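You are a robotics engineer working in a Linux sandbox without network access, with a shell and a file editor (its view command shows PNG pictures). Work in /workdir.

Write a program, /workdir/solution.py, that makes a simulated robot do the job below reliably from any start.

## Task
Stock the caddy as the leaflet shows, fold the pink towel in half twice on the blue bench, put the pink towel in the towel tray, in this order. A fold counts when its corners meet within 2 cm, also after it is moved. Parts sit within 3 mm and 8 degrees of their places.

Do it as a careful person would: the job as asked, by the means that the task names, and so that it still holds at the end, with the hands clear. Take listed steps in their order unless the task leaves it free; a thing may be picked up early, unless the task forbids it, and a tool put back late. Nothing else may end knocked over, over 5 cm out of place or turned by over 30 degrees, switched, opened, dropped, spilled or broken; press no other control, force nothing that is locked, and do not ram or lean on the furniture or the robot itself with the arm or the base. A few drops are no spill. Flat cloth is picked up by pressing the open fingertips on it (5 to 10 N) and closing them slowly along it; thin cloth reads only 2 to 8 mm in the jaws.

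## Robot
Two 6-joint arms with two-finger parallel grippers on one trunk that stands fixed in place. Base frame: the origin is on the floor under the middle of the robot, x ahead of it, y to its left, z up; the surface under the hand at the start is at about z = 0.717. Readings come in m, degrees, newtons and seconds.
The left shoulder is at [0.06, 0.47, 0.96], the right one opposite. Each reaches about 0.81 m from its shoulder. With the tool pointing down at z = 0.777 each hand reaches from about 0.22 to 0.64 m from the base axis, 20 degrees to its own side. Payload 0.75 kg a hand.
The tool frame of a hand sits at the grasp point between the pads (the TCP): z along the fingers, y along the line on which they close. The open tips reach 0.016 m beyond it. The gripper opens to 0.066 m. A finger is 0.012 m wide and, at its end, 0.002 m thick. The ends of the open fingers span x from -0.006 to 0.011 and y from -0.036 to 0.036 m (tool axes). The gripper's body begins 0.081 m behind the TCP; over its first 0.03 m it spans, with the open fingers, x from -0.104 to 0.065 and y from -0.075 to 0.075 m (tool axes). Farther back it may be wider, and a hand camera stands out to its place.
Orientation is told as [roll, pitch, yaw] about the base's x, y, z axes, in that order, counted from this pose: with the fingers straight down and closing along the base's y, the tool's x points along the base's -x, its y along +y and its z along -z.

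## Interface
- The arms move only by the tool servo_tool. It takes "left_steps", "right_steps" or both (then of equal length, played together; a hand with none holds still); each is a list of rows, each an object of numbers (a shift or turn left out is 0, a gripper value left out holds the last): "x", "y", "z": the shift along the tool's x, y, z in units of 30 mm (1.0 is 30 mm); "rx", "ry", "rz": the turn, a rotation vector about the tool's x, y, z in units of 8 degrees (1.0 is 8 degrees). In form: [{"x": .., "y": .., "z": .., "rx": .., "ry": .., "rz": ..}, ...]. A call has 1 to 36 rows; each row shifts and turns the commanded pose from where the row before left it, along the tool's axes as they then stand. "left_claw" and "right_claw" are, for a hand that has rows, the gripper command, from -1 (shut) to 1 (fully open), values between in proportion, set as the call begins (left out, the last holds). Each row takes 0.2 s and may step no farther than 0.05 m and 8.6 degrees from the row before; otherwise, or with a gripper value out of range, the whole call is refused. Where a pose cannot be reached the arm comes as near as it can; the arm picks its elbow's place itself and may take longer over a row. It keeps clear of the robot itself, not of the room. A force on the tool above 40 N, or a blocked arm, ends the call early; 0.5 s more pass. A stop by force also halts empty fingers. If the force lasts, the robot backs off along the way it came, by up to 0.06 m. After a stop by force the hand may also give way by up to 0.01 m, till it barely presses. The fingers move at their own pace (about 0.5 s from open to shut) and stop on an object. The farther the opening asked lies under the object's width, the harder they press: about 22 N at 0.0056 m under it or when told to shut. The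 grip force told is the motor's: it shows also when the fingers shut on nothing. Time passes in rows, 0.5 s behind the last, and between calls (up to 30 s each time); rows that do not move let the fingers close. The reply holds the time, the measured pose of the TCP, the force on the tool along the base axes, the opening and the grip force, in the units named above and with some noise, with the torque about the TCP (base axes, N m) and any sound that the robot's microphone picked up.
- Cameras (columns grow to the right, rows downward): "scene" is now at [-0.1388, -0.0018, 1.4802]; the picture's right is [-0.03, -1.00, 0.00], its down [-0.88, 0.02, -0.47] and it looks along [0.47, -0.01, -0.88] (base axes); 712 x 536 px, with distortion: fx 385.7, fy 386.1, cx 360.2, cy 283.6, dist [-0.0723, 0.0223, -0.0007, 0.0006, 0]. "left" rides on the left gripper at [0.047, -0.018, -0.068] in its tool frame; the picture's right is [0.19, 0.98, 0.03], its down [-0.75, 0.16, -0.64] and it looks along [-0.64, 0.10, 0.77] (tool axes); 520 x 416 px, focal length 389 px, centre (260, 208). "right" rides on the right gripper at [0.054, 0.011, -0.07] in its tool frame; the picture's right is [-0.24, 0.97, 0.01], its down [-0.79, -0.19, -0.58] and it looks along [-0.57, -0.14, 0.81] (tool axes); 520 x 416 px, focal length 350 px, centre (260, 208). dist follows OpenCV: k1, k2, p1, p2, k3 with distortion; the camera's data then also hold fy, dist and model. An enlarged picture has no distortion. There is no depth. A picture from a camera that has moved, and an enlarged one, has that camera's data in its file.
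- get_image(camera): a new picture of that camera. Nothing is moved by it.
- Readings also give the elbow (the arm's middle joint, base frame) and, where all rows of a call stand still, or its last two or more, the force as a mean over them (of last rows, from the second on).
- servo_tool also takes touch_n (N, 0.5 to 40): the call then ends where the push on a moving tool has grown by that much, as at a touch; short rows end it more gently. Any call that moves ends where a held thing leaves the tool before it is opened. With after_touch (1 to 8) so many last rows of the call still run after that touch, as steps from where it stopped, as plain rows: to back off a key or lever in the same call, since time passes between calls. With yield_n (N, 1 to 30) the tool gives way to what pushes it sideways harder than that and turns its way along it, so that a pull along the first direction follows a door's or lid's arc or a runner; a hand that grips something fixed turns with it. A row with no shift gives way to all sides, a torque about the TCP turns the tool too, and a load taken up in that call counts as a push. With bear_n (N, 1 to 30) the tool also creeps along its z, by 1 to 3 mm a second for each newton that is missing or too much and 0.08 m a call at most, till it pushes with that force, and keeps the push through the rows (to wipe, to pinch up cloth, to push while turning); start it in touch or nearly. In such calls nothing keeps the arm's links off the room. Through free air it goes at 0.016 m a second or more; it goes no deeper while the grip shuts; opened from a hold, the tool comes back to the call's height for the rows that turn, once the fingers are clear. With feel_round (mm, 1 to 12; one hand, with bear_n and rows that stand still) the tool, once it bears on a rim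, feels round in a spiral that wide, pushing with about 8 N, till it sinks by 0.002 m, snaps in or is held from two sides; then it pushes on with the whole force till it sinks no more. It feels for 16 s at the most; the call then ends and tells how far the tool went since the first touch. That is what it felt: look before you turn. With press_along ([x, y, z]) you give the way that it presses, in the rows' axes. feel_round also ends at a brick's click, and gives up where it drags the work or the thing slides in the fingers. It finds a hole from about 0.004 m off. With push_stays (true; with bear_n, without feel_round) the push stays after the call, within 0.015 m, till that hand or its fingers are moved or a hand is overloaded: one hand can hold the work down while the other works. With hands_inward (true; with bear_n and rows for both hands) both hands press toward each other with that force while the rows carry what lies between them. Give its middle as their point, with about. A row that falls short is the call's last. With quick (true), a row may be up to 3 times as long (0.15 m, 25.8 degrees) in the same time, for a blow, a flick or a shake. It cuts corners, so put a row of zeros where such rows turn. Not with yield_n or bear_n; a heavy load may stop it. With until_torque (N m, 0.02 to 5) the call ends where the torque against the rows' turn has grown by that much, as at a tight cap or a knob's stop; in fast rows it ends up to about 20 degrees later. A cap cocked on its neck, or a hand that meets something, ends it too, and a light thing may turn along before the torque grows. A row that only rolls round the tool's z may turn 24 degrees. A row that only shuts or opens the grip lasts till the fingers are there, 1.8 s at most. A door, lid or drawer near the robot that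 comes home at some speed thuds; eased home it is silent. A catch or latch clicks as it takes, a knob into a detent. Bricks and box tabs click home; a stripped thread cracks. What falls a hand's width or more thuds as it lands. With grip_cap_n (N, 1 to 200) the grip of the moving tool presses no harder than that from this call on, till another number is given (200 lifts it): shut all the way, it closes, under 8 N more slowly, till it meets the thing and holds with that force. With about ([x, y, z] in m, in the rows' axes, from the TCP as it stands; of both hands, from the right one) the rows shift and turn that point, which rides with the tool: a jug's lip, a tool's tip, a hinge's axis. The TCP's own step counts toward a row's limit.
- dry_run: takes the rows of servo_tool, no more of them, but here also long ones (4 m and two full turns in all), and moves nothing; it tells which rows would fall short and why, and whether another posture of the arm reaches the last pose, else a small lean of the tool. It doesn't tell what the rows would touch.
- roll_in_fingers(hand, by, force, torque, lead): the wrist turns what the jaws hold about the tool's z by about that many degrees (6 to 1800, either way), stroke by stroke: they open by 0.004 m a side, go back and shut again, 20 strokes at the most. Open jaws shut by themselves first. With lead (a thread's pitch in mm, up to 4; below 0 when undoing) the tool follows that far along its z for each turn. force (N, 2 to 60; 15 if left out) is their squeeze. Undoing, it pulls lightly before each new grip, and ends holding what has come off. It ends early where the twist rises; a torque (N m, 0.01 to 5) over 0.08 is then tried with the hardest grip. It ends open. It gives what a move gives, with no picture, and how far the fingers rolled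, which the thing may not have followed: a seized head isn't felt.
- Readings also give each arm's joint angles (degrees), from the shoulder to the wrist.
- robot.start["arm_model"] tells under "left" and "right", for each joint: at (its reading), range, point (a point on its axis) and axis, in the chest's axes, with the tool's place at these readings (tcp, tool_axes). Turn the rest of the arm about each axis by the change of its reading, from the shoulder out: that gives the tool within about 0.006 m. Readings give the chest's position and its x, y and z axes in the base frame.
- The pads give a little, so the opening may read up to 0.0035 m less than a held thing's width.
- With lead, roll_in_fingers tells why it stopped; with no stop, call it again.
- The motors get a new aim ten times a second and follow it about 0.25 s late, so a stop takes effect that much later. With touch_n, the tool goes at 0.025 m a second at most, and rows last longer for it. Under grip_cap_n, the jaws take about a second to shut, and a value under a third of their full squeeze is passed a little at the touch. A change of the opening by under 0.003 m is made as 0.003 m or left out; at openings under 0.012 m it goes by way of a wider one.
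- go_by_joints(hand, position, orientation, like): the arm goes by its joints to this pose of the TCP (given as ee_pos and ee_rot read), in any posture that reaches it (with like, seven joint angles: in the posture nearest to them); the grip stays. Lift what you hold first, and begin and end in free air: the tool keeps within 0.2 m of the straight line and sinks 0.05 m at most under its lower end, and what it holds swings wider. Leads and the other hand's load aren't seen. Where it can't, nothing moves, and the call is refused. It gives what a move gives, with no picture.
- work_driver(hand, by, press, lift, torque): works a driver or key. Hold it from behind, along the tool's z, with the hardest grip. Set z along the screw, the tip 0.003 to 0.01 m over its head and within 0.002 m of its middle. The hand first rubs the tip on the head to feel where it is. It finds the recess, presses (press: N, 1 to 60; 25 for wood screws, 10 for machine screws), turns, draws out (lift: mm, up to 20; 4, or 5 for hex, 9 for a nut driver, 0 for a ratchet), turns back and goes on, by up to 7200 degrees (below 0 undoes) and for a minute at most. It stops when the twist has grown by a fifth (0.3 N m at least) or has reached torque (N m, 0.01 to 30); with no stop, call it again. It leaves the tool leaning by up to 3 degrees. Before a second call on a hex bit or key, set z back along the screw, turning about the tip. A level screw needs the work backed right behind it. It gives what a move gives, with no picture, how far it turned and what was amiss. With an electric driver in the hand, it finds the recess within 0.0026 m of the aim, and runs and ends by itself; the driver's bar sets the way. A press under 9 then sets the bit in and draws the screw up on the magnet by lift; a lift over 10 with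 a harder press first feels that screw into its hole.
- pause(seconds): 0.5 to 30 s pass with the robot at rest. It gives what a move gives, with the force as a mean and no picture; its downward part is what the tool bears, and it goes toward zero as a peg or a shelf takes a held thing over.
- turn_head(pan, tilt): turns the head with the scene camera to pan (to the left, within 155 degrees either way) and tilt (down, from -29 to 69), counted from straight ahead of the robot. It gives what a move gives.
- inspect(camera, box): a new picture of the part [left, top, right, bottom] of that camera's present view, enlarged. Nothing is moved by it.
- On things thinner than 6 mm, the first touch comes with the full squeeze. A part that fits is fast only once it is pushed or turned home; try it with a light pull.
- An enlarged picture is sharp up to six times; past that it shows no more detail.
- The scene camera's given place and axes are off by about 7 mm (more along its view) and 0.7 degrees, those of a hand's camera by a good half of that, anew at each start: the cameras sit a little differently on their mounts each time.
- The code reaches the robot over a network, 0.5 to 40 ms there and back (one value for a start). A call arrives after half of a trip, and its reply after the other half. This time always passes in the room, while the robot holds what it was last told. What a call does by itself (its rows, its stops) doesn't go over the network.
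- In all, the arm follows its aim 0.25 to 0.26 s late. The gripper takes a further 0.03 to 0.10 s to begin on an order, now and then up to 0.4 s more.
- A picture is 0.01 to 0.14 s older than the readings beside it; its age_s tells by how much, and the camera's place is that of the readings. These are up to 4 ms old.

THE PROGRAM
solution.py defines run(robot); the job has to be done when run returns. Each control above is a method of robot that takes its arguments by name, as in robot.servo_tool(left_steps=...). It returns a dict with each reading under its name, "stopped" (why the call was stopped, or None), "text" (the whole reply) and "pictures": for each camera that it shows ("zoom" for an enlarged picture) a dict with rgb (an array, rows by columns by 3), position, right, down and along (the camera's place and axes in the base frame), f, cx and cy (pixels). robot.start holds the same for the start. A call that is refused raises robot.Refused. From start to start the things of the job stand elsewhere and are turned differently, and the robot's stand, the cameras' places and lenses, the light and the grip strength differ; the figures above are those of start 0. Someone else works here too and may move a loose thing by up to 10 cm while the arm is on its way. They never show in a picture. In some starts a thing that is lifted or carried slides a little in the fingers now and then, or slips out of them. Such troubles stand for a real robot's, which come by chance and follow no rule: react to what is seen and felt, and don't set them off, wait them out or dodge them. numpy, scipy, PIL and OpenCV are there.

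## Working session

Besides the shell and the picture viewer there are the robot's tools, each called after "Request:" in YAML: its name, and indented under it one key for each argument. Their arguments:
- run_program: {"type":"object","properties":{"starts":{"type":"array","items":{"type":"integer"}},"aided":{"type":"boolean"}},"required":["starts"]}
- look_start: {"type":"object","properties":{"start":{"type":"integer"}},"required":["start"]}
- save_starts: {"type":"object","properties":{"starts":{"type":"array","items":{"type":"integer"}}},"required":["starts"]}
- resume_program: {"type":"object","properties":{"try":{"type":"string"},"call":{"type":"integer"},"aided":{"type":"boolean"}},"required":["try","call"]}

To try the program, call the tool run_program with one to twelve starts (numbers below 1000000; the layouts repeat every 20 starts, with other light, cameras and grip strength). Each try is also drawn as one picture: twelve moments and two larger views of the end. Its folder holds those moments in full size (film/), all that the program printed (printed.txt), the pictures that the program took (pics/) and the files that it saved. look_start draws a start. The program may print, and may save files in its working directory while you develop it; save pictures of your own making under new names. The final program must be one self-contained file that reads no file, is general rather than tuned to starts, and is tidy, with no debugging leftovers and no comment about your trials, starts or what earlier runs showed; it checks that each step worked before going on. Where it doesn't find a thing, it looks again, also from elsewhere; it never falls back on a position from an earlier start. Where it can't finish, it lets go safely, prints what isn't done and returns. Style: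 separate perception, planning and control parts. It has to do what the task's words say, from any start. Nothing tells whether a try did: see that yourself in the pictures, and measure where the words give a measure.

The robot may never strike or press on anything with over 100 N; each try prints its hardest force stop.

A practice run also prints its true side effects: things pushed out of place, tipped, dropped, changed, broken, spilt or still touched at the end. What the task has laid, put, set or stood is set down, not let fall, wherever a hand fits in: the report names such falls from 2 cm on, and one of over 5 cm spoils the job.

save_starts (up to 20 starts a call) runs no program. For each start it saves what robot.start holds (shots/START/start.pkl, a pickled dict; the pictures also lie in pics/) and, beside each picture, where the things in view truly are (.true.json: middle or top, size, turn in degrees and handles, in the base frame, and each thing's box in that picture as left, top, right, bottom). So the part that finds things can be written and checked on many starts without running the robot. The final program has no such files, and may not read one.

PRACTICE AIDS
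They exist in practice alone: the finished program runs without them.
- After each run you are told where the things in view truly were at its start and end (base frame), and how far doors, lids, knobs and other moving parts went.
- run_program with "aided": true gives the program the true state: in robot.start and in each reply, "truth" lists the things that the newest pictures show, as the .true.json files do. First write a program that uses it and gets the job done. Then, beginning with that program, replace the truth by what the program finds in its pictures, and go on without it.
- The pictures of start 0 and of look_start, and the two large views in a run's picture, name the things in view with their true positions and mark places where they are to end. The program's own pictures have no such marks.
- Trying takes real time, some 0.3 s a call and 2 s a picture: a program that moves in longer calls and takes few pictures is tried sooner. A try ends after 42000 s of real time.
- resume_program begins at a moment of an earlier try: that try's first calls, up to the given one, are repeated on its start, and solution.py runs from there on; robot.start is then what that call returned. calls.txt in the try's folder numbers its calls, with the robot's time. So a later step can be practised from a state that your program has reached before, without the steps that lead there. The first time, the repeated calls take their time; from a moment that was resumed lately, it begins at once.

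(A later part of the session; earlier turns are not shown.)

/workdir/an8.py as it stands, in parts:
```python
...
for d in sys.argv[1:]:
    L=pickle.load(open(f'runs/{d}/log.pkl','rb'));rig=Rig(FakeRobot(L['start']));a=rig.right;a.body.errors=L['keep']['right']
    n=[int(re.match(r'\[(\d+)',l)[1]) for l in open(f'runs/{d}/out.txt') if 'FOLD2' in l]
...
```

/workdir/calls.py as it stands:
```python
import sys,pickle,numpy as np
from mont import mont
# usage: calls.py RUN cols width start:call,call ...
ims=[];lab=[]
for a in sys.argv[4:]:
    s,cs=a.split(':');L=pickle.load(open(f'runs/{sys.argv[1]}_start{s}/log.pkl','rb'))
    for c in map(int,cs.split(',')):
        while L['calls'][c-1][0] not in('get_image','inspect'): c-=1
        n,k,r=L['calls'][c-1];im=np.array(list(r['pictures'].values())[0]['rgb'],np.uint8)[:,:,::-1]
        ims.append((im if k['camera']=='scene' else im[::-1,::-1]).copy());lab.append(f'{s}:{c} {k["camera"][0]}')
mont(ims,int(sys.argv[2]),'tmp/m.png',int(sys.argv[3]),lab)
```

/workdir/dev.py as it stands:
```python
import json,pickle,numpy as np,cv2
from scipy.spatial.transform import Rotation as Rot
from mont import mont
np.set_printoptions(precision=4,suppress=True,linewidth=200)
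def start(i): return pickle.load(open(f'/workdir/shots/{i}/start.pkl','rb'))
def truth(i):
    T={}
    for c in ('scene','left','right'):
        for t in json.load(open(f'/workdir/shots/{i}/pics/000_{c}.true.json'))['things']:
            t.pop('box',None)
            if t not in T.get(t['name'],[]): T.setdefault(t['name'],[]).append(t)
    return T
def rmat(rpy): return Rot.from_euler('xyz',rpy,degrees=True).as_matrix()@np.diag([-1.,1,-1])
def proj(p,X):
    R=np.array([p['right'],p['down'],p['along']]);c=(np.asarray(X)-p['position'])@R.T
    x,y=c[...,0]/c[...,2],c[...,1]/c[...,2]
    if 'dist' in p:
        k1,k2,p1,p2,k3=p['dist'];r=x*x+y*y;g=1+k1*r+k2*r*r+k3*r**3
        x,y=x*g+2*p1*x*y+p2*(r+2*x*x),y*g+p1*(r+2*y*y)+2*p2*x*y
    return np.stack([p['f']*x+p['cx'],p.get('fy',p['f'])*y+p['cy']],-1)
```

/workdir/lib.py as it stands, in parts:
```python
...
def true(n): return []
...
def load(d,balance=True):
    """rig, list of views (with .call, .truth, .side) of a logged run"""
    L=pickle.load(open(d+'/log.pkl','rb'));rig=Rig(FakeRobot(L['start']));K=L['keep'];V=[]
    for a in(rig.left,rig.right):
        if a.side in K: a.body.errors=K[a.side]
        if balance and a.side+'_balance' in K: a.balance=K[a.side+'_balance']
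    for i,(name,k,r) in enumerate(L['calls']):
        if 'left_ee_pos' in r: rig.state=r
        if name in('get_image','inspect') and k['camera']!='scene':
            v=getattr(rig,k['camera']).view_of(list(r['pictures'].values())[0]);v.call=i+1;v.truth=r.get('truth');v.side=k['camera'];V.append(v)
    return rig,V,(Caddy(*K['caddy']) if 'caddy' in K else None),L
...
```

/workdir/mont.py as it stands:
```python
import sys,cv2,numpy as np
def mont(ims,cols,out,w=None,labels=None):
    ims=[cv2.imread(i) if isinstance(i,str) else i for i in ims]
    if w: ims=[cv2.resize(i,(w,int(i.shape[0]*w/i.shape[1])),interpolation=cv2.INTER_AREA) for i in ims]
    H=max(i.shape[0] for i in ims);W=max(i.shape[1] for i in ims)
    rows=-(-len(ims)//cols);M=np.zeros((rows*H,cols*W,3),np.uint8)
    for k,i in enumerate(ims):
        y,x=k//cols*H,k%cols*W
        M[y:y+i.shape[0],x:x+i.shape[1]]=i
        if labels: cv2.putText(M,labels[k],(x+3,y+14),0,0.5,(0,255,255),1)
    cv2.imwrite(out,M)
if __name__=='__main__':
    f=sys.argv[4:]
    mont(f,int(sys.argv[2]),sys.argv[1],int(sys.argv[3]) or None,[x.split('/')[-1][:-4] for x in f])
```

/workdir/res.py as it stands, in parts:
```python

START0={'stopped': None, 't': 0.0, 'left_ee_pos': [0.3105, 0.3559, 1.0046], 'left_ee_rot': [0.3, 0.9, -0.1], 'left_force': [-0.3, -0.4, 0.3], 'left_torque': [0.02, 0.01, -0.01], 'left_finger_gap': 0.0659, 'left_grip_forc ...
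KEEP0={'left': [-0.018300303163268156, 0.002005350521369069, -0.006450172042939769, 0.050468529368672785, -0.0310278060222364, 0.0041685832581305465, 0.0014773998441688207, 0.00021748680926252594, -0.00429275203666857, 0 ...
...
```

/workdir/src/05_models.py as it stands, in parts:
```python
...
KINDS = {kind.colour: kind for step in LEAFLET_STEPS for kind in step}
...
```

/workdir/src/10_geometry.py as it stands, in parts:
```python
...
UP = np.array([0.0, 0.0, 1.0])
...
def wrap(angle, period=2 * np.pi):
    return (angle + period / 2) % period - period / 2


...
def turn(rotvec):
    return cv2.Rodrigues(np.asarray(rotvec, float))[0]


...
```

View /workdir/start0/pics/000_scene.png

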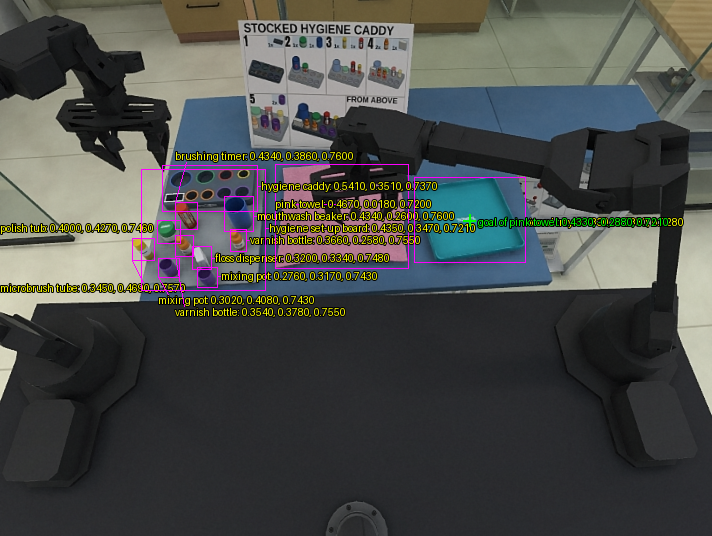

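```bash
cd /workdir && ls runs | grep -e ^012 -e ^011 -e ^010; for s in 4 7 18; do echo == $s; grep -v -e cand -e entering -e home -e 'at grasp' -e caddy runs/012_start$s/out.txt | cut -c1-150 | head -60; done
```

```text
010_start0
010_start18
011_start0
011_start16
011_start18
012_start1
012_start13
012_start18
012_start2
012_start4
012_start5
012_start6
012_start7
== 4
[16 22s] calib 8 0.523 [0.0 -0.3 -0.1 1.2 1.1 2.7] [0.7 0.9 -8.7 10.2 -0.9 -3.5] 1 [556.0 256.5 755.8]
[24 35s] calib 8 0.7574 [0.0 0.0 -0.3 1.2 1.2 2.8] [0.8 0.8 -8.8 9.3 -1.9 -3.7] 0.9973 [554.8 257.1 753.7]
[26 47s] polish tub [26.0 -21.0 0.0] hover 68 93 [-0.4 -0.2 0.2]
[33 55s] in hand 51 69 heart [-0.2 1.4 0.6] foot [-0.5 1.0 0.6] tilt [-0.7 0.5]
[36 60s] in hand 45 53 heart [0.9 -0.3 -0.3] foot [-6.0 1.1 -1.1] tilt [-12.8 1.6]
[38 62s] !! None {'left hand out of reach, approached as far as the arm can': 'row 3 (row 3: joint 2 at its end (1 is at the shoulder); short by 0.012
[39 62s] in hand 52 56 heart [-0.1 -0.0 0.1] foot [0.1 0.5 0.2] tilt [-0.6 -1.0]
[44 69s] in hand 50 56 heart [0.1 0.1 -0.3] foot [0.2 0.4 -0.3] tilt [-0.5 -0.5]
[46 70s] in hand 53 56 heart [-0.2 0.0 0.2] foot [0.4 0.0 0.3] tilt [0.5 -0.8]
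[48 73s] !! None {'left hand out of reach, approached as far as the arm can': 'row 3 (row 3: joint 2 at its end (1 is at the shoulder); short by 0.007
[50 76s] !! None {'left hand out of reach, approached as far as the arm can': 'row 1 (row 1: joint 2 at its end (1 is at the shoulder); short by 0.005
[51 76s] in hand 78 79 heart [-0.6 0.3 -0.9] foot [11.7 -0.2 -0.8] tilt [19.2 -6.3]
[53 77s] in hand 78 78 heart [-0.0 -0.0 -0.0] foot [0.0 -0.1 -0.0] tilt [20.0 -6.6]
[56 80s] in hand 64 68 heart [-0.1 -0.0 -0.9] foot [10.1 -0.4 -4.8] tilt [18.1 -6.4]
[58 81s] in hand 69 69 heart [0.0 -0.0 -0.1] foot [0.1 -0.2 -0.2] tilt [19.8 -7.2]
[62 84s] in hand 64 69 heart [-0.3 -0.0 -0.2] foot [3.0 -0.3 -2.5] tilt [6.9 -2.0]
[68 92s] seated 45 45 [-0.2 1.4 0.1]
[70 94s] mouthwash beaker [-37.0 -15.0 0.0] hover 114 176 [0.1 -0.2 -0.1]
[77 102s] in hand 74 127 heart [0.5 -2.5 -0.1] foot [0.7 -0.4 -0.2] tilt [-1.1 -1.9]
[79 106s] !! stopped in row 4 (left hand): the held thing left the tool; the commanded pose is now the measured one {}
[80 106s] FAIL the mouthwash beaker is not in the hand
[93 124s] mouthwash beaker [-32.0 -15.0 0.0] hover 122 176 [0.2 -0.1 -0.2]
[100 132s] in hand 74 126 heart [0.2 -0.5 0.1] foot [0.5 0.4 0.1] tilt [-0.3 -0.9]
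[103 136s] in hand 83 121 heart [-0.0 -0.0 0.0] foot [-0.1 -0.1 0.0] tilt [-0.2 0.8]
[107 141s] in hand 99 126 heart [0.0 -0.0 -0.0] foot [0.1 0.1 -0.0] tilt [-0.2 0.3]
[111 144s] in hand 112 126 heart [-0.0 0.0 0.0] foot [0.0 0.0 0.0] tilt [-0.1 -0.1]
[117 151s] seated 112 117 [0.4 -0.5 0.2]
[119 154s] microbrush tube [-24.0 -30.0 8.0] hover 105 114 [0.1 0.4 0.2]
[126 162s] in hand 67 91 heart [0.3 -0.1 0.2] foot [-0.1 -0.8 0.3] tilt [-0.1 1.0]
[129 167s] in hand 92 96 heart [0.1 -0.0 -0.2] foot [0.1 0.0 -0.2] tilt [0.2 -0.7]
[133 171s] in hand 89 97 heart [0.0 0.0 -0.0] foot [0.0 0.0 -0.0] tilt [-0.0 -0.1]
[137 174s] in hand 77 96 heart [0.2 0.0 -0.1] foot [0.7 0.2 -0.2] tilt [0.4 -0.4]
[143 181s] seated 91 94 [-0.7 0.2 -0.1]
[145 184s] brushing timer [-19.0 -56.0 0.0] hover 66 82 [0.8 -0.3 -0.2]
[152 191s] in hand 53 55 heart [0.2 -0.1 0.4] foot [-0.8 0.6 0.4] tilt [-1.2 -0.3]
[155 196s] in hand 51 54 heart [0.5 -0.1 -0.5] foot [1.4 -0.2 -0.5] tilt [0.9 -1.0]
[159 200s] in hand 46 55 heart [0.1 -0.1 3.7] foot [0.2 -0.6 3.7] tilt [0.9 0.2]
[162 202s] in hand 50 56 heart [-0.0 -0.0 0.0] foot [0.0 -0.1 0.0] tilt [0.1 0.4]
[170 211s] seated 56 60 [0.3 -0.2 -0.6]
[172 216s] floss dispenser [37.0 -7.0 0.0] hover 86 88 [0.4 0.4 -0.6]
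[179 224s] in hand 56 60 heart [0.8 1.2 0.2] foot [0.4 1.3 0.2] tilt [-0.5 -0.7]
[182 229s] in hand 42 52 heart [0.2 0.0 -0.4] foot [0.1 0.0 -0.4] tilt [-0.1 -0.3]
[186 233s] in hand 46 54 heart [-0.2 -0.2 4.0] foot [-0.7 0.1 4.0] tilt [-1.2 -0.2]
[189 236s] in hand 44 57 heart [-0.0 0.2 0.8] foot [3.6 0.9 0.7] tilt [5.9 -1.7]
[195 242s] seated 27 28 [0.1 -0.3 -0.7]
[197 245s] varnish bottle [-30.0 70.0 8.0] hover 125 130 [-0.5 0.4 0.4]
[204 252s] in hand 95 107 heart [0.1 -1.9 0.1] foot [-0.1 -0.8 0.1] tilt [-0.9 -1.0]
[206 256s] !! stopped in row 3 (left hand): the held thing left the tool; the commanded pose is now the measured one {}
[207 256s] FAIL the varnish bottle is not in the hand
[220 272s] varnish bottle [-42.0 -24.0 0.0] hover 91 120 [-0.0 0.3 0.8]
[227 280s] in hand 50 60 heart [-2.3 -0.2 0.7] foot [-11.6 2.4 -0.4] tilt [-11.0 5.5]
[228 282s] !! stopped in row 7 (left hand): the held thing left the tool; the commanded pose is now the measured one {}
[228 282s] FAIL the varnish bottle is not in the hand
[241 299s] varnish bottle [-42.0 -24.0 0.0] hover 95 125 [-0.5 0.2 0.5]
[248 306s] in hand 51 63 heart [-2.3 0.7 1.0] foot [-11.4 3.5 -0.0] tilt [-10.8 5.3]
[251 311s] in hand 85 86 heart [2.3 -0.7 -0.4] foot [11.4 -3.3 0.6] tilt [12.2 -1.5]
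[255 316s] in hand 78 78 heart [0.1 0.0 -0.3] foot [0.1 -0.1 -0.3] tilt [0.1 0.3]
[258 318s] in hand 76 91 heart [-2.2 0.3 3.4] foot [2.5 -0.5 3.1] tilt [6.0 -1.7]
[264 325s] seated 64 64 [-0.5 0.5 1.2]
[264 325s] FAIL a part was not found
== 7
[16 24s] calib 8 0.2634 [-0.0 0.2 -0.3 2.5 -0.4 0.5] [2.6 1.2 -4.1 0.6 -4.1 1.8] 1.024 [552.3 337.0 758.0]
[24 36s] calib 8 0.5819 [-0.0 0.1 -0.2 2.5 -0.6 0.5] [2.6 1.3 -4.1 1.6 -4.4 1.9] 1.026 [552.3 336.8 756.8]
[26 47s] polish tub [-56.0 -13.0 0.0] hover 67 79 [-0.0 0.3 0.2]
[33 55s] in hand 45 59 heart [0.4 -0.1 0.2] foot [0.2 -0.2 0.2] tilt [-0.2 0.5]
[36 59s] in hand 52 61 heart [0.0 0.1 0.2] foot [-0.3 -0.1 0.2] tilt [-0.0 0.3]
[40 64s] in hand 68 68 heart [-0.0 0.0 -0.0] foot [0.6 -0.1 -0.0] tilt [0.8 -0.2]
[43 66s] in hand 60 66 heart [0.0 0.0 -0.0] foot [0.0 -0.2 -0.0] tilt [0.2 0.4]
[49 73s] seated 54 54 [-0.2 0.3 0.4]
[51 75s] mouthwash beaker [-30.0 -6.0 0.0] hover 125 176 [-0.1 -0.1 -0.3]
[58 82s] in hand 76 140 heart [0.3 -0.0 -0.6] foot [0.5 -0.5 -0.6] tilt [0.3 0.2]
[61 87s] in hand 88 141 heart [-0.0 -0.1 0.1] foot [-0.1 -0.6 0.1] tilt [-0.1 0.5]
[65 92s] in hand 117 140 heart [0.1 0.0 -0.1] foot [0.2 0.3 -0.1] tilt [0.1 -0.2]
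[68 95s] in hand 122 140 heart [-0.0 0.0 -0.0] foot [-0.0 0.1 -0.0] tilt [-0.3 0.0]
[74 101s] seated 108 118 [0.9 0.3 -0.5]
[76 103s] microbrush tube [-3.0 -23.0 0.0] hover 122 123 [-0.1 0.3 0.2]
[83 110s] in hand 86 88 heart [0.1 0.1 0.1] foot [0.0 0.4 0.1] tilt [-0.1 -0.3]
[86 115s] in hand 87 89 heart [-0.1 0.0 0.3] foot [0.0 -0.1 0.3] tilt [0.1 -0.2]
[90 119s] in hand 84 90 heart [0.0 -0.0 -0.1] foot [0.1 -0.1 -0.1] tilt [-0.1 -0.2]
[93 122s] in hand 90 90 heart [0.1 -0.0 -0.2] foot [0.1 0.1 -0.2] tilt [-0.0 -0.1]
[99 128s] seated 90 91 [-0.4 0.2 0.4]
[101 131s] brushing timer [-21.0 -38.0 0.0] hover 62 81 [0.0 0.1 -0.5]
[108 138s] in hand 49 52 heart [-0.2 0.4 0.4] foot [-1.2 0.3 0.4] tilt [-0.9 0.4]
[111 142s] in hand 55 56 heart [0.4 0.1 -0.1] foot [1.3 -0.5 -0.1] tilt [1.0 -0.2]
[115 147s] in hand 54 57 heart [-0.0 -0.0 0.1] foot [0.1 -0.1 0.1] tilt [0.0 -0.2]
[118 149s] in hand 47 58 heart [1.2 -0.5 -1.3] foot [3.9 -1.5 -1.4] tilt [2.7 -1.1]
[124 156s] seated 60 64 [0.5 -0.0 0.0]
[126 159s] floss dispenser [-54.0 2.0 0.0] hover 90 90 [0.3 0.3 -0.2]
[133 167s] in hand 59 61 heart [-0.4 -1.3 0.1] foot [-0.7 -1.2 0.1] tilt [-0.6 0.2]
[136 173s] in hand 49 51 heart [0.2 -0.0 -0.6] foot [0.3 0.0 -0.6] tilt [0.3 0.4]
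[140 177s] in hand 40 51 heart [1.5 -0.5 -2.3] foot [0.8 -2.4 -2.3] tilt [-1.0 3.3]
[143 180s] in hand 42 54 heart [1.4 -2.1 -1.6] foot [3.8 -2.4 -1.6] tilt [3.9 0.7]
[152 190s] seated 30 30 [-0.0 0.0 -0.5]
[154 193s] varnish bottle [-36.0 79.0 8.0] hover 114 127 [-0.4 0.3 0.2]
[161 200s] in hand 78 101 heart [-0.3 0.6 -0.1] foot [-0.4 -0.5 -0.1] tilt [0.7 1.1]
[164 207s] in hand 92 100 heart [-0.1 0.0 0.1] foot [-0.1 -0.1 0.1] tilt [-0.1 0.4]
[168 211s] in hand 86 88 heart [-0.0 0.0 0.0] foot [0.1 0.1 0.0] tilt [0.0 0.2]
[171 214s] in hand 65 89 heart [-2.1 0.5 2.8] foot [4.6 -0.7 1.2] tilt [0.1 8.8]
[177 220s] seated 54 54 [0.3 -1.1 1.0]
[179 225s] varnish bottle [-25.0 -76.0 0.0] hover 97 123 [-0.3 0.4 0.4]
[186 232s] in hand 48 63 heart [-2.6 1.4 1.1] foot [-10.3 5.6 0.4] tilt [-10.9 -0.7]
[189 238s] in hand 80 88 heart [2.3 -1.2 -1.0] foot [10.4 -5.6 -0.2] tilt [7.9 -8.5]
[193 242s] in hand 88 90 heart [0.2 -0.1 -0.5] foot [-0.0 -0.2 -0.5] tilt [-0.2 0.4]
[196 245s] in hand 79 103 heart [-2.6 0.8 4.3] foot [3.2 -1.0 3.9] tilt [4.0 -6.3]
[202 252s] seated 78 79 [-0.3 0.7 1.7]
[204 255s] mixing pot [-45.0 59.0 16.0] hover 133 148 [0.7 -0.5 -0.9]
[211 262s] in hand 87 116 heart [0.1 1.2 0.5] foot [0.1 1.2 0.5] tilt [-0.2 0.0]
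[214 269s] in hand 82 93 heart [0.3 -0.1 -0.4] foot [0.3 -0.3 -0.4] tilt [0.3 0.8]
[218 274s] in hand 90 97 heart [0.1 -0.0 -0.1] foot [0.1 0.1 -0.1] tilt [0.4 0.1]
[221 276s] in hand 75 100 heart [1.6 -0.5 -2.3] foot [2.5 -1.2 -2.6] tilt [-0.0 2.1]
[227 283s] seated 83 83 [0.2 1.0 -1.4]
[229 287s] mixing pot [-14.0 -76.0 0.0] hover 117 148 [1.8 -0.1 0.5]
[236 295s] in hand 84 114 heart [-0.3 1.1 2.0] foot [-2.5 1.7 1.9] tilt [-4.7 -0.2]
[238 300s] !! stopped in row 7 (left hand): the held thing left the tool; the commanded pose is now the measured one {}
[239 300s] FAIL the mixing pot is not in the hand
[250 314s] FAIL a part was not found
[261 327s] FAIL a part was not found
[272 340s] FAIL a part was not found
[275 343s] wall 411.9 cpu 20.62
== 18
[16 22s] calib 8 0.2397 [-0.0 -0.3 0.2 -0.6 -1.1 -2.2] [-5.2 -0.8 5.3 2.3 2.8 6.8] 0.9449 [631.5 323.5 748.0]
[24 35s] calib 8 0.4234 [-0.0 -0.0 0.3 -0.5 -1.3 -2.1] [-5.2 -0.8 5.3 2.5 2.3 6.9] 0.9452 [631.0 323.2 744.9]
[26 46s] polish tub [-19.0 -13.0 16.0] hover 68 96 [-0.1 -0.2 0.1]
[33 54s] in hand 49 85 heart [0.7 0.6 -0.4] foot [0.7 0.7 -0.3] tilt [-0.3 -0.2]
[36 58s] in hand 76 87 heart [-0.1 0.0 0.4] foot [0.2 -0.1 0.3] tilt [0.5 -0.5]
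[40 62s] in hand 86 87 heart [-0.0 -0.0 -0.0] foot [0.1 -0.0 -0.0] tilt [-0.1 0.0]
[43 65s] in hand 70 89 heart [1.0 -0.4 -2.3] foot [3.6 -1.0 -3.2] tilt [5.2 0.0]
[49 72s] seated 57 57 [0.3 0.0 0.1]
[51 74s] mouthwash beaker [-25.0 -7.0 8.0] hover 115 172 [-0.2 0.2 1.4]
[58 81s] in hand 80 129 heart [0.1 0.3 -0.1] foot [0.3 0.3 -0.1] tilt [0.2 -0.1]
[61 86s] in hand 85 129 heart [-0.0 -0.1 0.1] foot [-0.1 -0.2 0.1] tilt [0.4 0.2]
[65 90s] in hand 102 128 heart [0.1 0.0 -0.1] foot [0.2 0.1 -0.1] tilt [0.1 -0.1]
[70 94s] in hand 108 131 heart [-0.2 0.0 0.1] foot [-0.8 0.0 0.2] tilt [-0.6 0.0]
[76 101s] seated 104 119 [0.6 -0.7 -0.7]
[78 104s] microbrush tube [-19.0 -21.0 16.0] hover 123 128 [0.2 -0.4 0.1]
[85 111s] in hand 97 100 heart [0.4 0.4 -0.3] foot [0.4 0.2 -0.3] tilt [0.1 0.3]
[88 116s] in hand 95 100 heart [0.1 0.0 -0.2] foot [0.1 -0.1 -0.2] tilt [0.4 -0.3]
[92 120s] in hand 93 100 heart [-0.1 -0.0 0.2] foot [0.1 0.1 0.2] tilt [-0.2 -0.1]
[95 122s] in hand 83 100 heart [0.1 -0.0 -0.4] foot [1.0 -0.3 -0.6] tilt [1.5 -0.2]
[101 129s] seated 93 94 [-0.5 0.2 1.1]
[103 131s] brushing timer [-16.0 -47.0 16.0] hover 73 87 [0.2 -0.3 -0.1]
[110 139s] in hand 48 62 heart [-0.1 0.3 -0.2] foot [-0.3 0.4 -0.2] tilt [-0.2 -0.1]
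[113 143s] in hand 56 63 heart [0.1 0.0 0.2] foot [0.2 0.1 0.1] tilt [0.6 -0.2]
[117 147s] in hand 57 62 heart [0.0 -0.0 0.1] foot [0.1 -0.1 0.0] tilt [0.3 0.4]
[120 150s] in hand 44 55 heart [1.1 -0.4 -1.7] foot [2.6 -1.0 -2.2] tilt [1.6 -1.0]
[126 156s] seated 61 64 [-0.1 -0.7 0.4]
[128 162s] floss dispenser [35.0 -7.0 0.0] hover 81 86 [-0.2 -0.3 0.2]
[135 169s] in hand 46 58 heart [2.8 0.4 -4.6] foot [0.8 0.5 -4.6] tilt [-2.8 -2.0]
[138 174s] in hand 48 52 heart [-2.2 -0.3 3.6] foot [-0.9 -0.1 3.7] tilt [2.8 -0.7]
[142 178s] in hand 40 49 heart [1.1 -1.1 -2.0] foot [0.8 -2.6 -2.0] tilt [-0.2 2.7]
[145 180s] in hand 43 49 heart [0.6 -0.9 -0.9] foot [4.6 -2.0 -1.1] tilt [7.3 1.3]
[154 190s] seated 29 29 [0.1 -0.0 0.1]
[156 193s] varnish bottle [-29.0 69.0 8.0] hover 116 125 [-0.4 0.0 0.5]
[163 201s] in hand 85 97 heart [0.2 1.8 -0.5] foot [0.1 0.6 -0.5] tilt [0.8 1.5]
[166 207s] in hand 91 95 heart [0.0 0.0 0.1] foot [-0.4 -0.1 0.1] tilt [0.0 -0.2]
[170 211s] in hand 85 86 heart [-0.1 0.0 0.1] foot [0.1 0.1 0.1] tilt [0.1 0.4]
[173 214s] in hand 63 84 heart [-0.8 0.2 0.1] foot [3.4 -1.3 -0.7] tilt [0.0 6.0]
[179 220s] seated 52 53 [0.6 -0.4 1.3]
[181 224s] varnish bottle [-8.0 -95.0 0.0] hover 96 118 [-0.4 -0.2 0.3]
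[188 231s] in hand 51 64 heart [-4.2 1.7 3.9] foot [-9.5 5.2 3.4] tilt [-7.8 -3.6]
[191 238s] in hand 82 85 heart [3.9 -1.4 -3.7] foot [9.7 -4.7 -3.2] tilt [3.8 -8.5]
[195 242s] in hand 79 85 heart [0.3 -0.1 -0.5] foot [-0.1 -0.2 -0.5] tilt [1.0 0.2]
[198 244s] in hand 79 99 heart [-2.5 0.6 4.1] foot [2.9 -1.6 3.7] tilt [2.2 -7.5]
[204 251s] seated 77 77 [0.2 1.2 1.7]
[206 254s] mixing pot [-30.0 51.0 16.0] hover 130 146 [1.2 -0.9 -0.5]
[213 262s] in hand 98 113 heart [0.1 0.3 -1.3] foot [0.1 -0.1 -1.3] tilt [0.7 0.9]
[215 267s] !! stopped in row 12 (left hand): the held thing left the tool; the commanded pose is now the measured one {}
[216 267s] FAIL the mixing pot is not in the hand
[229 284s] mixing pot [-6.0 -23.0 0.0] hover 125 146 [-0.4 -0.2 -0.2]
[236 292s] in hand 78 107 heart [1.0 0.6 -0.7] foot [1.2 0.6 -0.7] tilt [0.4 -0.0]
[239 297s] in hand 84 97 heart [0.1 -0.0 -0.2] foot [0.1 -0.2 -0.2] tilt [0.4 -0.3]
[243 301s] in hand 95 99 heart [0.0 -0.1 -0.0] foot [0.1 -0.2 -0.0] tilt [-0.0 -0.1]
[246 304s] in hand 98 103 heart [-0.5 0.3 0.6] foot [-1.0 0.8 0.6] tilt [-1.6 -0.8]
[252 311s] seated 92 92 [0.3 -0.4 -0.8]
[252 311s] FAIL a part was not found
[263 324s] FAIL a part was not found
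[274 337s] FAIL a part was not found
[277 340s] wall 405.3 cpu 20.6
```

```bash
cd /workdir && cat > an13.py <<'E'
from lib import *
import sys
np.set_printoptions(precision=3,suppress=True,linewidth=200)
for d in sys.argv[1:]:
    L=pickle.load(open(f'runs/{d}/log.pkl','rb'));C=L['calls']
    for i,(n,k,r) in enumerate(C):
        if r.get('stopped') and 'held thing' in r['stopped']:
            print(d,i+1,'t',C[i-1][2]['t'],r['t'],r['stopped'][:20],'rows',len(k['left_steps']),'from',C[i-1][2].get('left_ee_pos'),'pos',r['left_ee_pos'],'gap',r['left_finger_gap'],r['left_grip_force'],r.get('heard'))
            before=[c[2]['truth'] for c in C[:i] if c[2].get('truth')]
            B={}
            after=[c[2]['truth'] for c in C[i:i+12] if c[2].get('truth')]
            seen=set()
            for tr in after:
                for t in tr:
                    key=(t['name'],tuple(np.round(t.get('centre',[0]),2)))
                    old=any(o['name']==t['name'] and 'centre' in o and np.linalg.norm(np.subtract(o['centre'],t['centre']))<.003 for b in before for o in b) if 'centre' in t else True
                    if not old and key not in seen: seen.add(key);print('    ',{a:t[a] for a in t if a not in('box','boxes')})
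E
python3 an13.py 012_start4 012_start7 012_start18 011_start18 010_start18; python3 - <<'E'
import pickle
L=pickle.load(open('/workdir/runs/012_start4/log.pkl','rb'));print(L['calls'][78][2]['text'])
E
ls runs/012_start4 runs/012_start4/film
```

```text
012_start4 79 t 104.3 106.1 stopped in row 4 (le rows 10 from [0.4393, 0.1772, 0.8917] pos [0.5085, 0.2694, 0.892] gap 0.0191 0.0 None
     {'name': 'mouthwash beaker', 'centre': [0.465, 0.222, 0.765], 'size': [0.05, 0.05, 0.072], 'yaw': -88.0, 'tilt': 0, 'foot_top_z': [0.729, 0.801]}
012_start4 206 t 254.5 255.5 stopped in row 3 (le rows 19 from [0.3884, 0.2824, 0.8736] pos [0.4112, 0.2828, 0.8733] gap 0.0027 0.1 thud
     {'name': 'varnish bottle', 'centre': [0.395, 0.328, 0.743], 'size': [0.025, 0.025, 0.06], 'yaw': -176.0, 'tilt': 86, 'foot_top_z': [0.724, 0.763]}
t: 106.1
left_ee_pos: [0.5085, 0.2694, 0.892]
left_ee_rot: [-0.4, -1.4, -28.1]
left_force: [2.7, -1.7, 0.7]
left_torque: [0.0, 0.03, 0.0]
left_finger_gap: 0.0191
left_grip_force: 0.0
left_joint angles: [23.9, 30.3, 0.0, 78.6, 0.5, 69.8, -4.4]
left_elbow: [0.2461, 0.3881, 1.1891]
right_ee_pos: [0.3079, -0.532, 1.019]
right_ee_rot: [1.4, -0.2, 0.1]
right_force: [-0.1, 0.9, 0.7]
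right_torque: [-0.02, 0.03, -0.02]
right_finger_gap: 0.0659
right_grip_force: 0.1
right_joint angles: [-15.2, -18.8, 0.0, 117.3, 1.4, 81.8, -15.5]
right_elbow: [0.021, -0.459, 1.2629]
left joints allow a turn about the tool's z of: [170.0, -180.0]
chest position: [-0.0, -0.0002, 0.9602]
chest axes: [[1.0, 0.0, 0.0], [0.0, 1.0, 0.0], [0.0, 0.0, 1.0]]
stopped in row 4 (left hand): the held thing left the tool; the commanded pose is now the measured one
runs/012_start4:
calls.txt
film
film.png
log.pkl
out.txt
pics
printed.txt
solution.py

runs/012_start4/film:
00_0s.png
01_20s.png
02_53s.png
03_72s.png
04_94s.png
05_112s.png
06_142s.png
07_169s.png
08_211s.png
09_247s.png
10_306s.png
11_342s.pngTraceback (most recent call last):
  File "/workdir/an13.py", line 8, in <module>
    print(d,i+1,'t',C[i-1][2]['t'],r['t'],r['stopped'][:20],'rows',len(k['left_steps']),'from',C[i-1][2].get('left_ee_pos'),'pos',r['left_ee_pos'],'gap',r['left_finger_gap'],r['left_grip_force'],r.get('heard'))
                    ~~~~~~~~~^^^^^
KeyError: 't'
```

```bash
cd /workdir && sed -i "s/C\[i-1\]\[2\]\['t'\]/C[i-1][2].get('t')/" an13.py && python3 an13.py 012_start4 012_start7 012_start18 011_start18 010_start18
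```

```text
012_start4 79 t 104.3 106.1 stopped in row 4 (le rows 10 from [0.4393, 0.1772, 0.8917] pos [0.5085, 0.2694, 0.892] gap 0.0191 0.0 None
     {'name': 'mouthwash beaker', 'centre': [0.465, 0.222, 0.765], 'size': [0.05, 0.05, 0.072], 'yaw': -88.0, 'tilt': 0, 'foot_top_z': [0.729, 0.801]}
012_start4 206 t 254.5 255.5 stopped in row 3 (le rows 19 from [0.3884, 0.2824, 0.8736] pos [0.4112, 0.2828, 0.8733] gap 0.0027 0.1 thud
     {'name': 'varnish bottle', 'centre': [0.395, 0.328, 0.743], 'size': [0.025, 0.025, 0.06], 'yaw': -176.0, 'tilt': 86, 'foot_top_z': [0.724, 0.763]}
012_start4 228 t None 281.9 stopped in row 7 (le rows 8 from None pos [0.3757, 0.1879, 0.8494] gap 0.0008 0.1 None
012_start7 238 t 297.5 299.6 stopped in row 7 (le rows 13 from [0.276, 0.4222, 0.8717] pos [0.4229, 0.3392, 0.8734] gap 0.0 2.9 None
     {'name': 'mixing pot', 'centre': [0.34, 0.37, 0.749], 'size': [0.033, 0.033, 0.037], 'yaw': 86.0, 'tilt': 90, 'foot_top_z': [0.727, 0.77]}
012_start18 215 t 263.8 267.3 stopped in row 12 (l rows 16 from [0.3424, 0.3077, 0.8529] pos [0.5501, 0.2607, 0.8482] gap 0.0 5.7 thud
     {'name': 'mixing pot', 'centre': [0.496, 0.288, 0.738], 'size': [0.03, 0.03, 0.034], 'yaw': -139.0, 'tilt': 90, 'foot_top_z': [0.719, 0.758]}
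011_start18 33 t None 56.1 stopped in row 6 (le rows 11 from None pos [0.5904, 0.3644, 0.8524] gap 0.0 0.1 None
     {'name': 'polish tub', 'centre': [0.525, 0.399, 0.743], 'size': [0.038, 0.038, 0.04], 'yaw': 114.0, 'tilt': 0, 'foot_top_z': [0.723, 0.763]}
```

View /workdir/runs/012_start4/film.png

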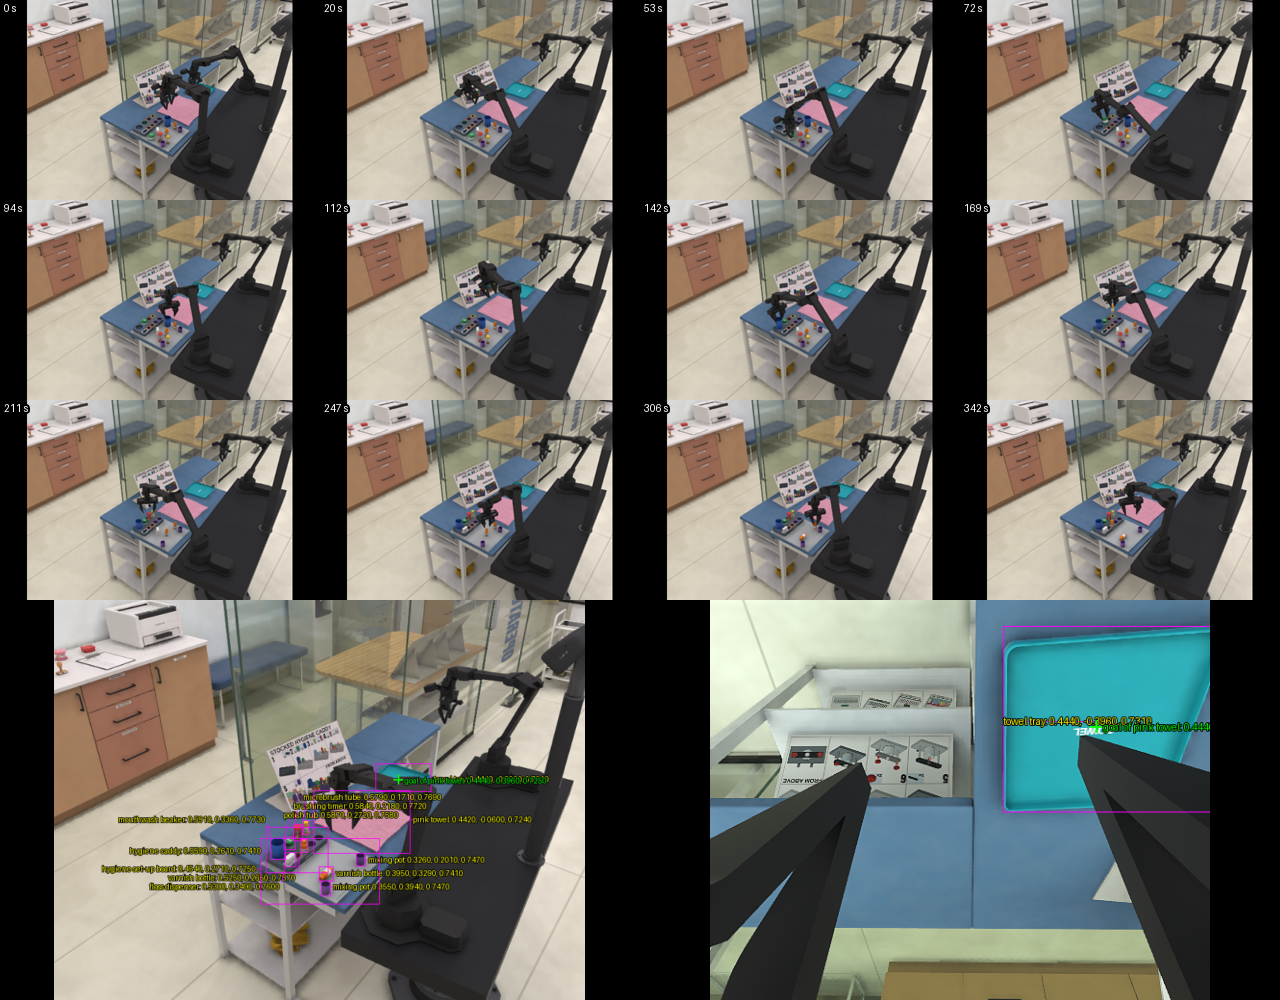

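```bash
cd /workdir && for s in 2 6 13; do echo == $s; grep -h -e ' caddy' runs/012_start$s/out.txt | cut -d' ' -f4- | tr '\n' ';'; echo; done; grep -A22 floss runs/012_start13/out.txt | grep -v cand | tail -24 | cut -c1-130; grep -e 'cand floss' runs/012_start[12]/out.txt runs/028*/out.txt runs/032*/out.txt | cut -c1-140; python3 - <<'E'
from lib import *
for s in range(20):
    T={}
    for f in glob.glob(f'/workdir/shots/{s}/pics/*.true.json'):
        d=json.load(open(f));d=d if isinstance(d,list) else d.get('things',d)
        for t in d: T[(t['name'],tuple(t.get('centre',[0])))]=t
    b=[t for t in T.values() if 'board' in t['name']];c=[t for t in T.values() if 'caddy' in t['name']]
    if not b or not c: print(s,'-');continue
    b,c=b[0],c[0];y=wrap(np.radians(c['yaw']),np.pi/2);R=turn(UP*y)
    P=np.array([(np.array(t['centre'])-c['centre'])@R for t in T.values() if t['name'] in [k.name for k in KINDS.values()]])
    print(s,'board',b['size'],((np.array(b['centre'])-c['centre'])@R).round(3),round(np.degrees(wrap(np.radians(b['yaw'])-y,np.pi/2))),'caddy',c['centre'][:2],round(np.degrees(y)),len(P),P.min(0)[:2].round(3),P.max(0)[:2].round(3))
E
```

```text
== 2
157 157 161 [0.1 -0.3 -0.0];87 102 111 [0.0 -0.0 -0.0];47 61 63 [0.1 0.0 0.0];43 132 140 [0.1 -0.1 0.0];105 191 195 [-0.3 0.1 0.0];0 212 231 [0.0 0.0 0.0];0 65 72 [0.0 0.0 0.0];0 233 284 [0.0 0.0 0.0];4 121 152 [0.3 -0.0 0.0];
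== 6
169 169 172 [0.2 0.1 0.0];124 151 155 [0.2 0.3 0.0];61 109 113 [-0.1 -0.8 0.0];98 185 185 [-0.0 0.1 -0.0];9 98 154 [-0.3 0.2 0.0];42 185 193 [-0.3 0.6 -0.0];0 213 220 [0.0 0.0 0.0];0 207 284 [0.0 0.0 0.0];0 182 196 [0.0 0.0 0.0];
== 13
76 76 77 [0.4 0.1 0.0];2 26 31 [-0.1 0.2 0.0];34 47 52 [-0.2 -0.5 -0.0];16 115 117 [0.4 0.0 0.0];42 132 141 [-0.4 0.9 -0.0];0 147 175 [0.0 0.0 0.0];0 208 220 [0.0 0.0 0.0];0 172 221 [0.0 0.0 0.0];2 101 125 [0.2 -0.7 -0.0];
--
[126 168s] floss dispenser [-122.0 6.0 0.0] hover 80 80 [-0.1 -0.8 0.4]
[131 175s] at grasp [0.3 0.9]
[133 177s] in hand 53 55 heart [0.3 -0.5 -0.4] foot [-0.1 -0.4 -0.4] tilt [0.4 0.7]
[136 184s] in hand 51 68 heart [0.7 0.0 12.5] foot [-4.5 -0.4 12.0] tilt [-7.8 0.3]
[136 184s] caddy 42 132 141 [-0.4 0.9 -0.0]
[140 189s] in hand 50 68 heart [0.8 0.1 -2.0] foot [0.8 0.2 -2.0] tilt [-0.2 -0.2]
[142 191s] entering [0.8 -1.1 -6.8] [0.5, 0.1, 1.0]
[143 191s] in hand 54 76 heart [-0.7 -0.0 2.4] foot [-0.7 -0.1 2.4] tilt [-0.1 0.2]
[144 193s] home [0.8 -0.5 1.3] [1.2, -0.5, 7.7]
[149 198s] seated 19 36 [-0.3 -3.9 -0.6]
[151 201s] varnish bottle [-30.0 -59.0 0.0] hover 114 127 [-0.5 -0.2 1.8]
[156 207s] at grasp [2.8 -2.2]
[158 209s] in hand 75 95 heart [0.5 1.6 0.2] foot [0.8 -0.6 0.2] tilt [1.5 2.1]
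[161 214s] in hand 62 65 heart [-0.1 0.0 0.1] foot [-0.1 -0.1 0.1] tilt [0.6 0.1]
[161 214s] caddy 0 147 175 [0.0 0.0 0.0]
[165 218s] in hand 72 74 heart [0.0 -0.0 -0.1] foot [0.1 0.1 -0.1] tilt [-0.0 0.2]
[167 221s] entering [-0.0 -0.2 -7.0] [1.0, 0.3, -0.1]
[168 221s] in hand 75 92 heart [-2.0 0.5 2.3] foot [3.4 -1.4 1.9] tilt [5.6 -4.2]
[169 222s] home [-1.9 0.2 -1.1] [1.7, -0.3, 1.1]
[174 227s] seated 65 70 [-0.1 -0.0 1.2]
[176 230s] varnish bottle [-34.0 -73.0 0.0] hover 119 128 [-0.4 -0.2 1.5]
[181 236s] at grasp [0.8 0.3]
[183 238s] in hand 72 96 heart [-0.4 1.3 0.1] foot [-0.2 -0.2 0.0] tilt [1.3 1.4]
runs/012_start1/out.txt:[24 36s]   cand floss dispenser [(37, 243), (29, 144), (25, 147), (24, 135)]
runs/012_start1/out.txt:[24 36s]   cand floss dispenser [(24, 147), (21, 139), (26, 165), (19, 161)]
runs/012_start1/out.txt:[185 231s]   cand floss dispenser [(26, 153), (20, 135), (32, 142), (27, 156)]
runs/012_start1/out.txt:[196 245s]   cand floss dispenser [(21, 159), (27, 153), (26, 149), (23, 147)]
runs/012_start1/out.txt:[207 260s]   cand floss dispenser [(33, 194), (32, 193), (37, 242), (38, 242)]
runs/012_start2/out.txt:[24 35s]   cand floss dispenser [(33, 304), (42, 291), (45, 291), (45, 290)]
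runs/012_start2/out.txt:[24 35s]   cand floss dispenser [(44, 289), (42, 300), (42, 289), (43, 289)]
runs/012_start2/out.txt:[187 228s]   cand floss dispenser [(205, 220), (10, 78), (24, 88), (15, 63)]
runs/028_start18/out.txt:[24 35s]   cand floss dispenser [(269, 276), (269, 276), (266, 277), (268, 276)]
runs/028_start18/out.txt:[24 35s]   cand floss dispenser [(271, 283), (271, 283), (270, 283), (272, 283)]
runs/028_start4/out.txt:[24 35s]   cand floss dispenser [(336, 352), (335, 352), (335, 352), (336, 352)]
runs/028_start4/out.txt:[24 35s]   cand floss dispenser [(337, 352), (336, 352), (336, 352), (336, 352)]
runs/028_start5/out.txt:[24 35s]   cand floss dispenser [(11, 179), (303, 318), (303, 318), (304, 318)]
runs/028_start5/out.txt:[24 35s]   cand floss dispenser [(13, 180), (13, 174), (304, 318), (302, 318)]
runs/028_start7/out.txt:[24 36s]   cand floss dispenser [(329, 339), (331, 340), (331, 339), (331, 339)]
runs/028_start7/out.txt:[24 36s]   cand floss dispenser [(334, 339), (335, 340), (335, 340), (334, 340)]
runs/028_start8/out.txt:[24 37s]   cand floss dispenser [(34, 157), (31, 166), (24, 148), (26, 151)]
runs/028_start8/out.txt:[24 37s]   cand floss dispenser [(20, 151), (26, 148), (29, 147), (41, 165)]
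runs/028_start9/out.txt:[24 37s]   cand floss dispenser [(227, 231), (187, 238), (228, 231), (227, 231)]
runs/028_start9/out.txt:[24 37s]   cand floss dispenser [(227, 231), (229, 231), (228, 231), (228, 231)]
runs/032_start11/out.txt:[24 35s]   cand floss dispenser [(339, 352), (337, 352), (339, 352), (337, 352)]
runs/032_start11/out.txt:[24 35s]   cand floss dispenser [(338, 352), (338, 352), (338, 352), (338, 352)]
runs/032_start18/out.txt:[24 35s]   cand floss dispenser [(259, 276), (259, 276), (260, 276), (259, 276)]
runs/032_start18/out.txt:[24 35s]   cand floss dispenser [(167, 281), (266, 283), (266, 283), (267, 283)]
runs/032_start19/out.txt:[24 37s]   cand floss dispenser [(300, 303), (300, 303), (300, 303), (300, 303)]
runs/032_start19/out.txt:[24 37s]   cand floss dispenser [(300, 303), (300, 303), (300, 303), (300, 303)]
runs/032_start7/out.txt:[24 36s]   cand floss dispenser [(337, 342), (339, 342), (338, 342), (339, 342)]
runs/032_start7/out.txt:[24 36s]   cand floss dispenser [(339, 343), (339, 343), (336, 342), (338, 343)]
runs/032_start8/out.txt:[24 37s]   cand floss dispenser [(31, 147), (27, 156), (25, 144), (46, 165)]
runs/032_start8/out.txt:[24 37s]   cand floss dispenser [(28, 144), (24, 151), (49, 167), (39, 164)]
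runs/032_start9/out.txt:[24 37s]   cand floss dispenser [(181, 243), (231, 232), (231, 232), (230, 232)]
runs/032_start9/out.txt:[24 37s]   cand floss dispenser [(231, 232), (204, 242), (231, 232), (231, 232)]
0 board [0.266, 0.341, 0.008] [-0.106 -0.    -0.016] 0 caddy [0.541, 0.351] 2 9 [-0.266 -0.087] [-0.106  0.125]
1 board [0.246, 0.379, 0.008] [-0.118 -0.001 -0.016] 0 caddy [0.522, 0.328] 8 9 [-0.286 -0.081] [-0.105  0.112]
2 board [0.238, 0.384, 0.009] [-0.119  0.001 -0.016] 0 caddy [0.573, 0.267] 9 9 [-0.292 -0.1  ] [-0.125  0.114]
3 board [0.249, 0.338, 0.008] [-0.106  0.001 -0.017] 0 caddy [0.563, 0.286] -2 9 [-0.258 -0.081] [-0.111  0.112]
4 board [0.267, 0.341, 0.007] [-0.105 -0.001 -0.016] 0 caddy [0.559, 0.261] -6 9 [-0.227 -0.089] [-0.11   0.111]
5 board [0.231, 0.368, 0.009] [-0.114  0.001 -0.016] 0 caddy [0.566, 0.325] 5 9 [-0.274 -0.075] [-0.12  0.1 ]
6 board [0.263, 0.359, 0.008] [-0.112  0.001 -0.016] 0 caddy [0.558, 0.267] 9 9 [-0.282 -0.086] [-0.09   0.085]
7 board [0.258, 0.356, 0.009] [-0.11   0.001 -0.017] 0 caddy [0.552, 0.346] 4 9 [-0.272 -0.085] [-0.102  0.119]
8 board [0.255, 0.335, 0.008] [-0.104 -0.    -0.017] 0 caddy [0.521, 0.429] 1 9 [-0.253 -0.102] [-0.088  0.118]
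9 board [0.254, 0.38, 0.008] [-0.118  0.    -0.015] 0 caddy [0.561, 0.422] 2 9 [-0.281 -0.108] [-0.108  0.108]
10 board [0.235, 0.364, 0.008] [-0.113 -0.001 -0.016] 0 caddy [0.548, 0.362] 1 9 [-0.291 -0.078] [-0.101  0.094]
11 board [0.251, 0.336, 0.009] [-0.105 -0.    -0.016] 0 caddy [0.61, 0.332] -9 9 [-0.246 -0.089] [-0.096  0.114]
12 board [0.243, 0.34, 0.008] [-0.106 -0.001 -0.017] 0 caddy [0.559, 0.282] 1 9 [-0.262 -0.081] [-0.1    0.103]
13 board [0.263, 0.346, 0.009] [-0.108 -0.001 -0.017] 0 caddy [0.553, 0.263] 5 9 [-0.254 -0.086] [-0.113  0.097]
14 board [0.248, 0.373, 0.008] [-0.116  0.001 -0.017] 0 caddy [0.561, 0.349] 7 9 [-0.279 -0.097] [-0.108  0.107]
15 board [0.25, 0.339, 0.008] [-0.106  0.    -0.016] 0 caddy [0.593, 0.315] -3 9 [-0.256 -0.082] [-0.081  0.114]
16 board [0.258, 0.384, 0.008] [-0.119  0.001 -0.016] 0 caddy [0.575, 0.323] -2 9 [-0.272 -0.084] [-0.123  0.102]
17 board [0.255, 0.338, 0.008] [-0.105  0.    -0.016] 0 caddy [0.564, 0.357] -1 9 [-0.266 -0.084] [-0.11   0.091]
18 board [0.232, 0.378, 0.008] [-0.118  0.001 -0.016] 0 caddy [0.628, 0.322] -6 9 [-0.286 -0.076] [-0.107  0.085]
19 board [0.234, 0.365, 0.008] [-0.113 -0.    -0.015] 0 caddy [0.552, 0.357] 4 9 [-0.269 -0.077] [-0.119  0.094]
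```

```bash
cd /workdir && python3 calls.py 012 4 390 1:18,20,22,24 2:18,20,22,24 13:136,140,143,149 && cp tmp/m.png tmp/m1.png && python3 calls.py 028 4 390 8:18,20,22,24 && python3 -c "
import cv2,numpy as np
cv2.imwrite('tmp/m.png',np.vstack([cv2.imread('tmp/m1.png'),cv2.imread('tmp/m.png')]))"
```

```text
(no output)
```

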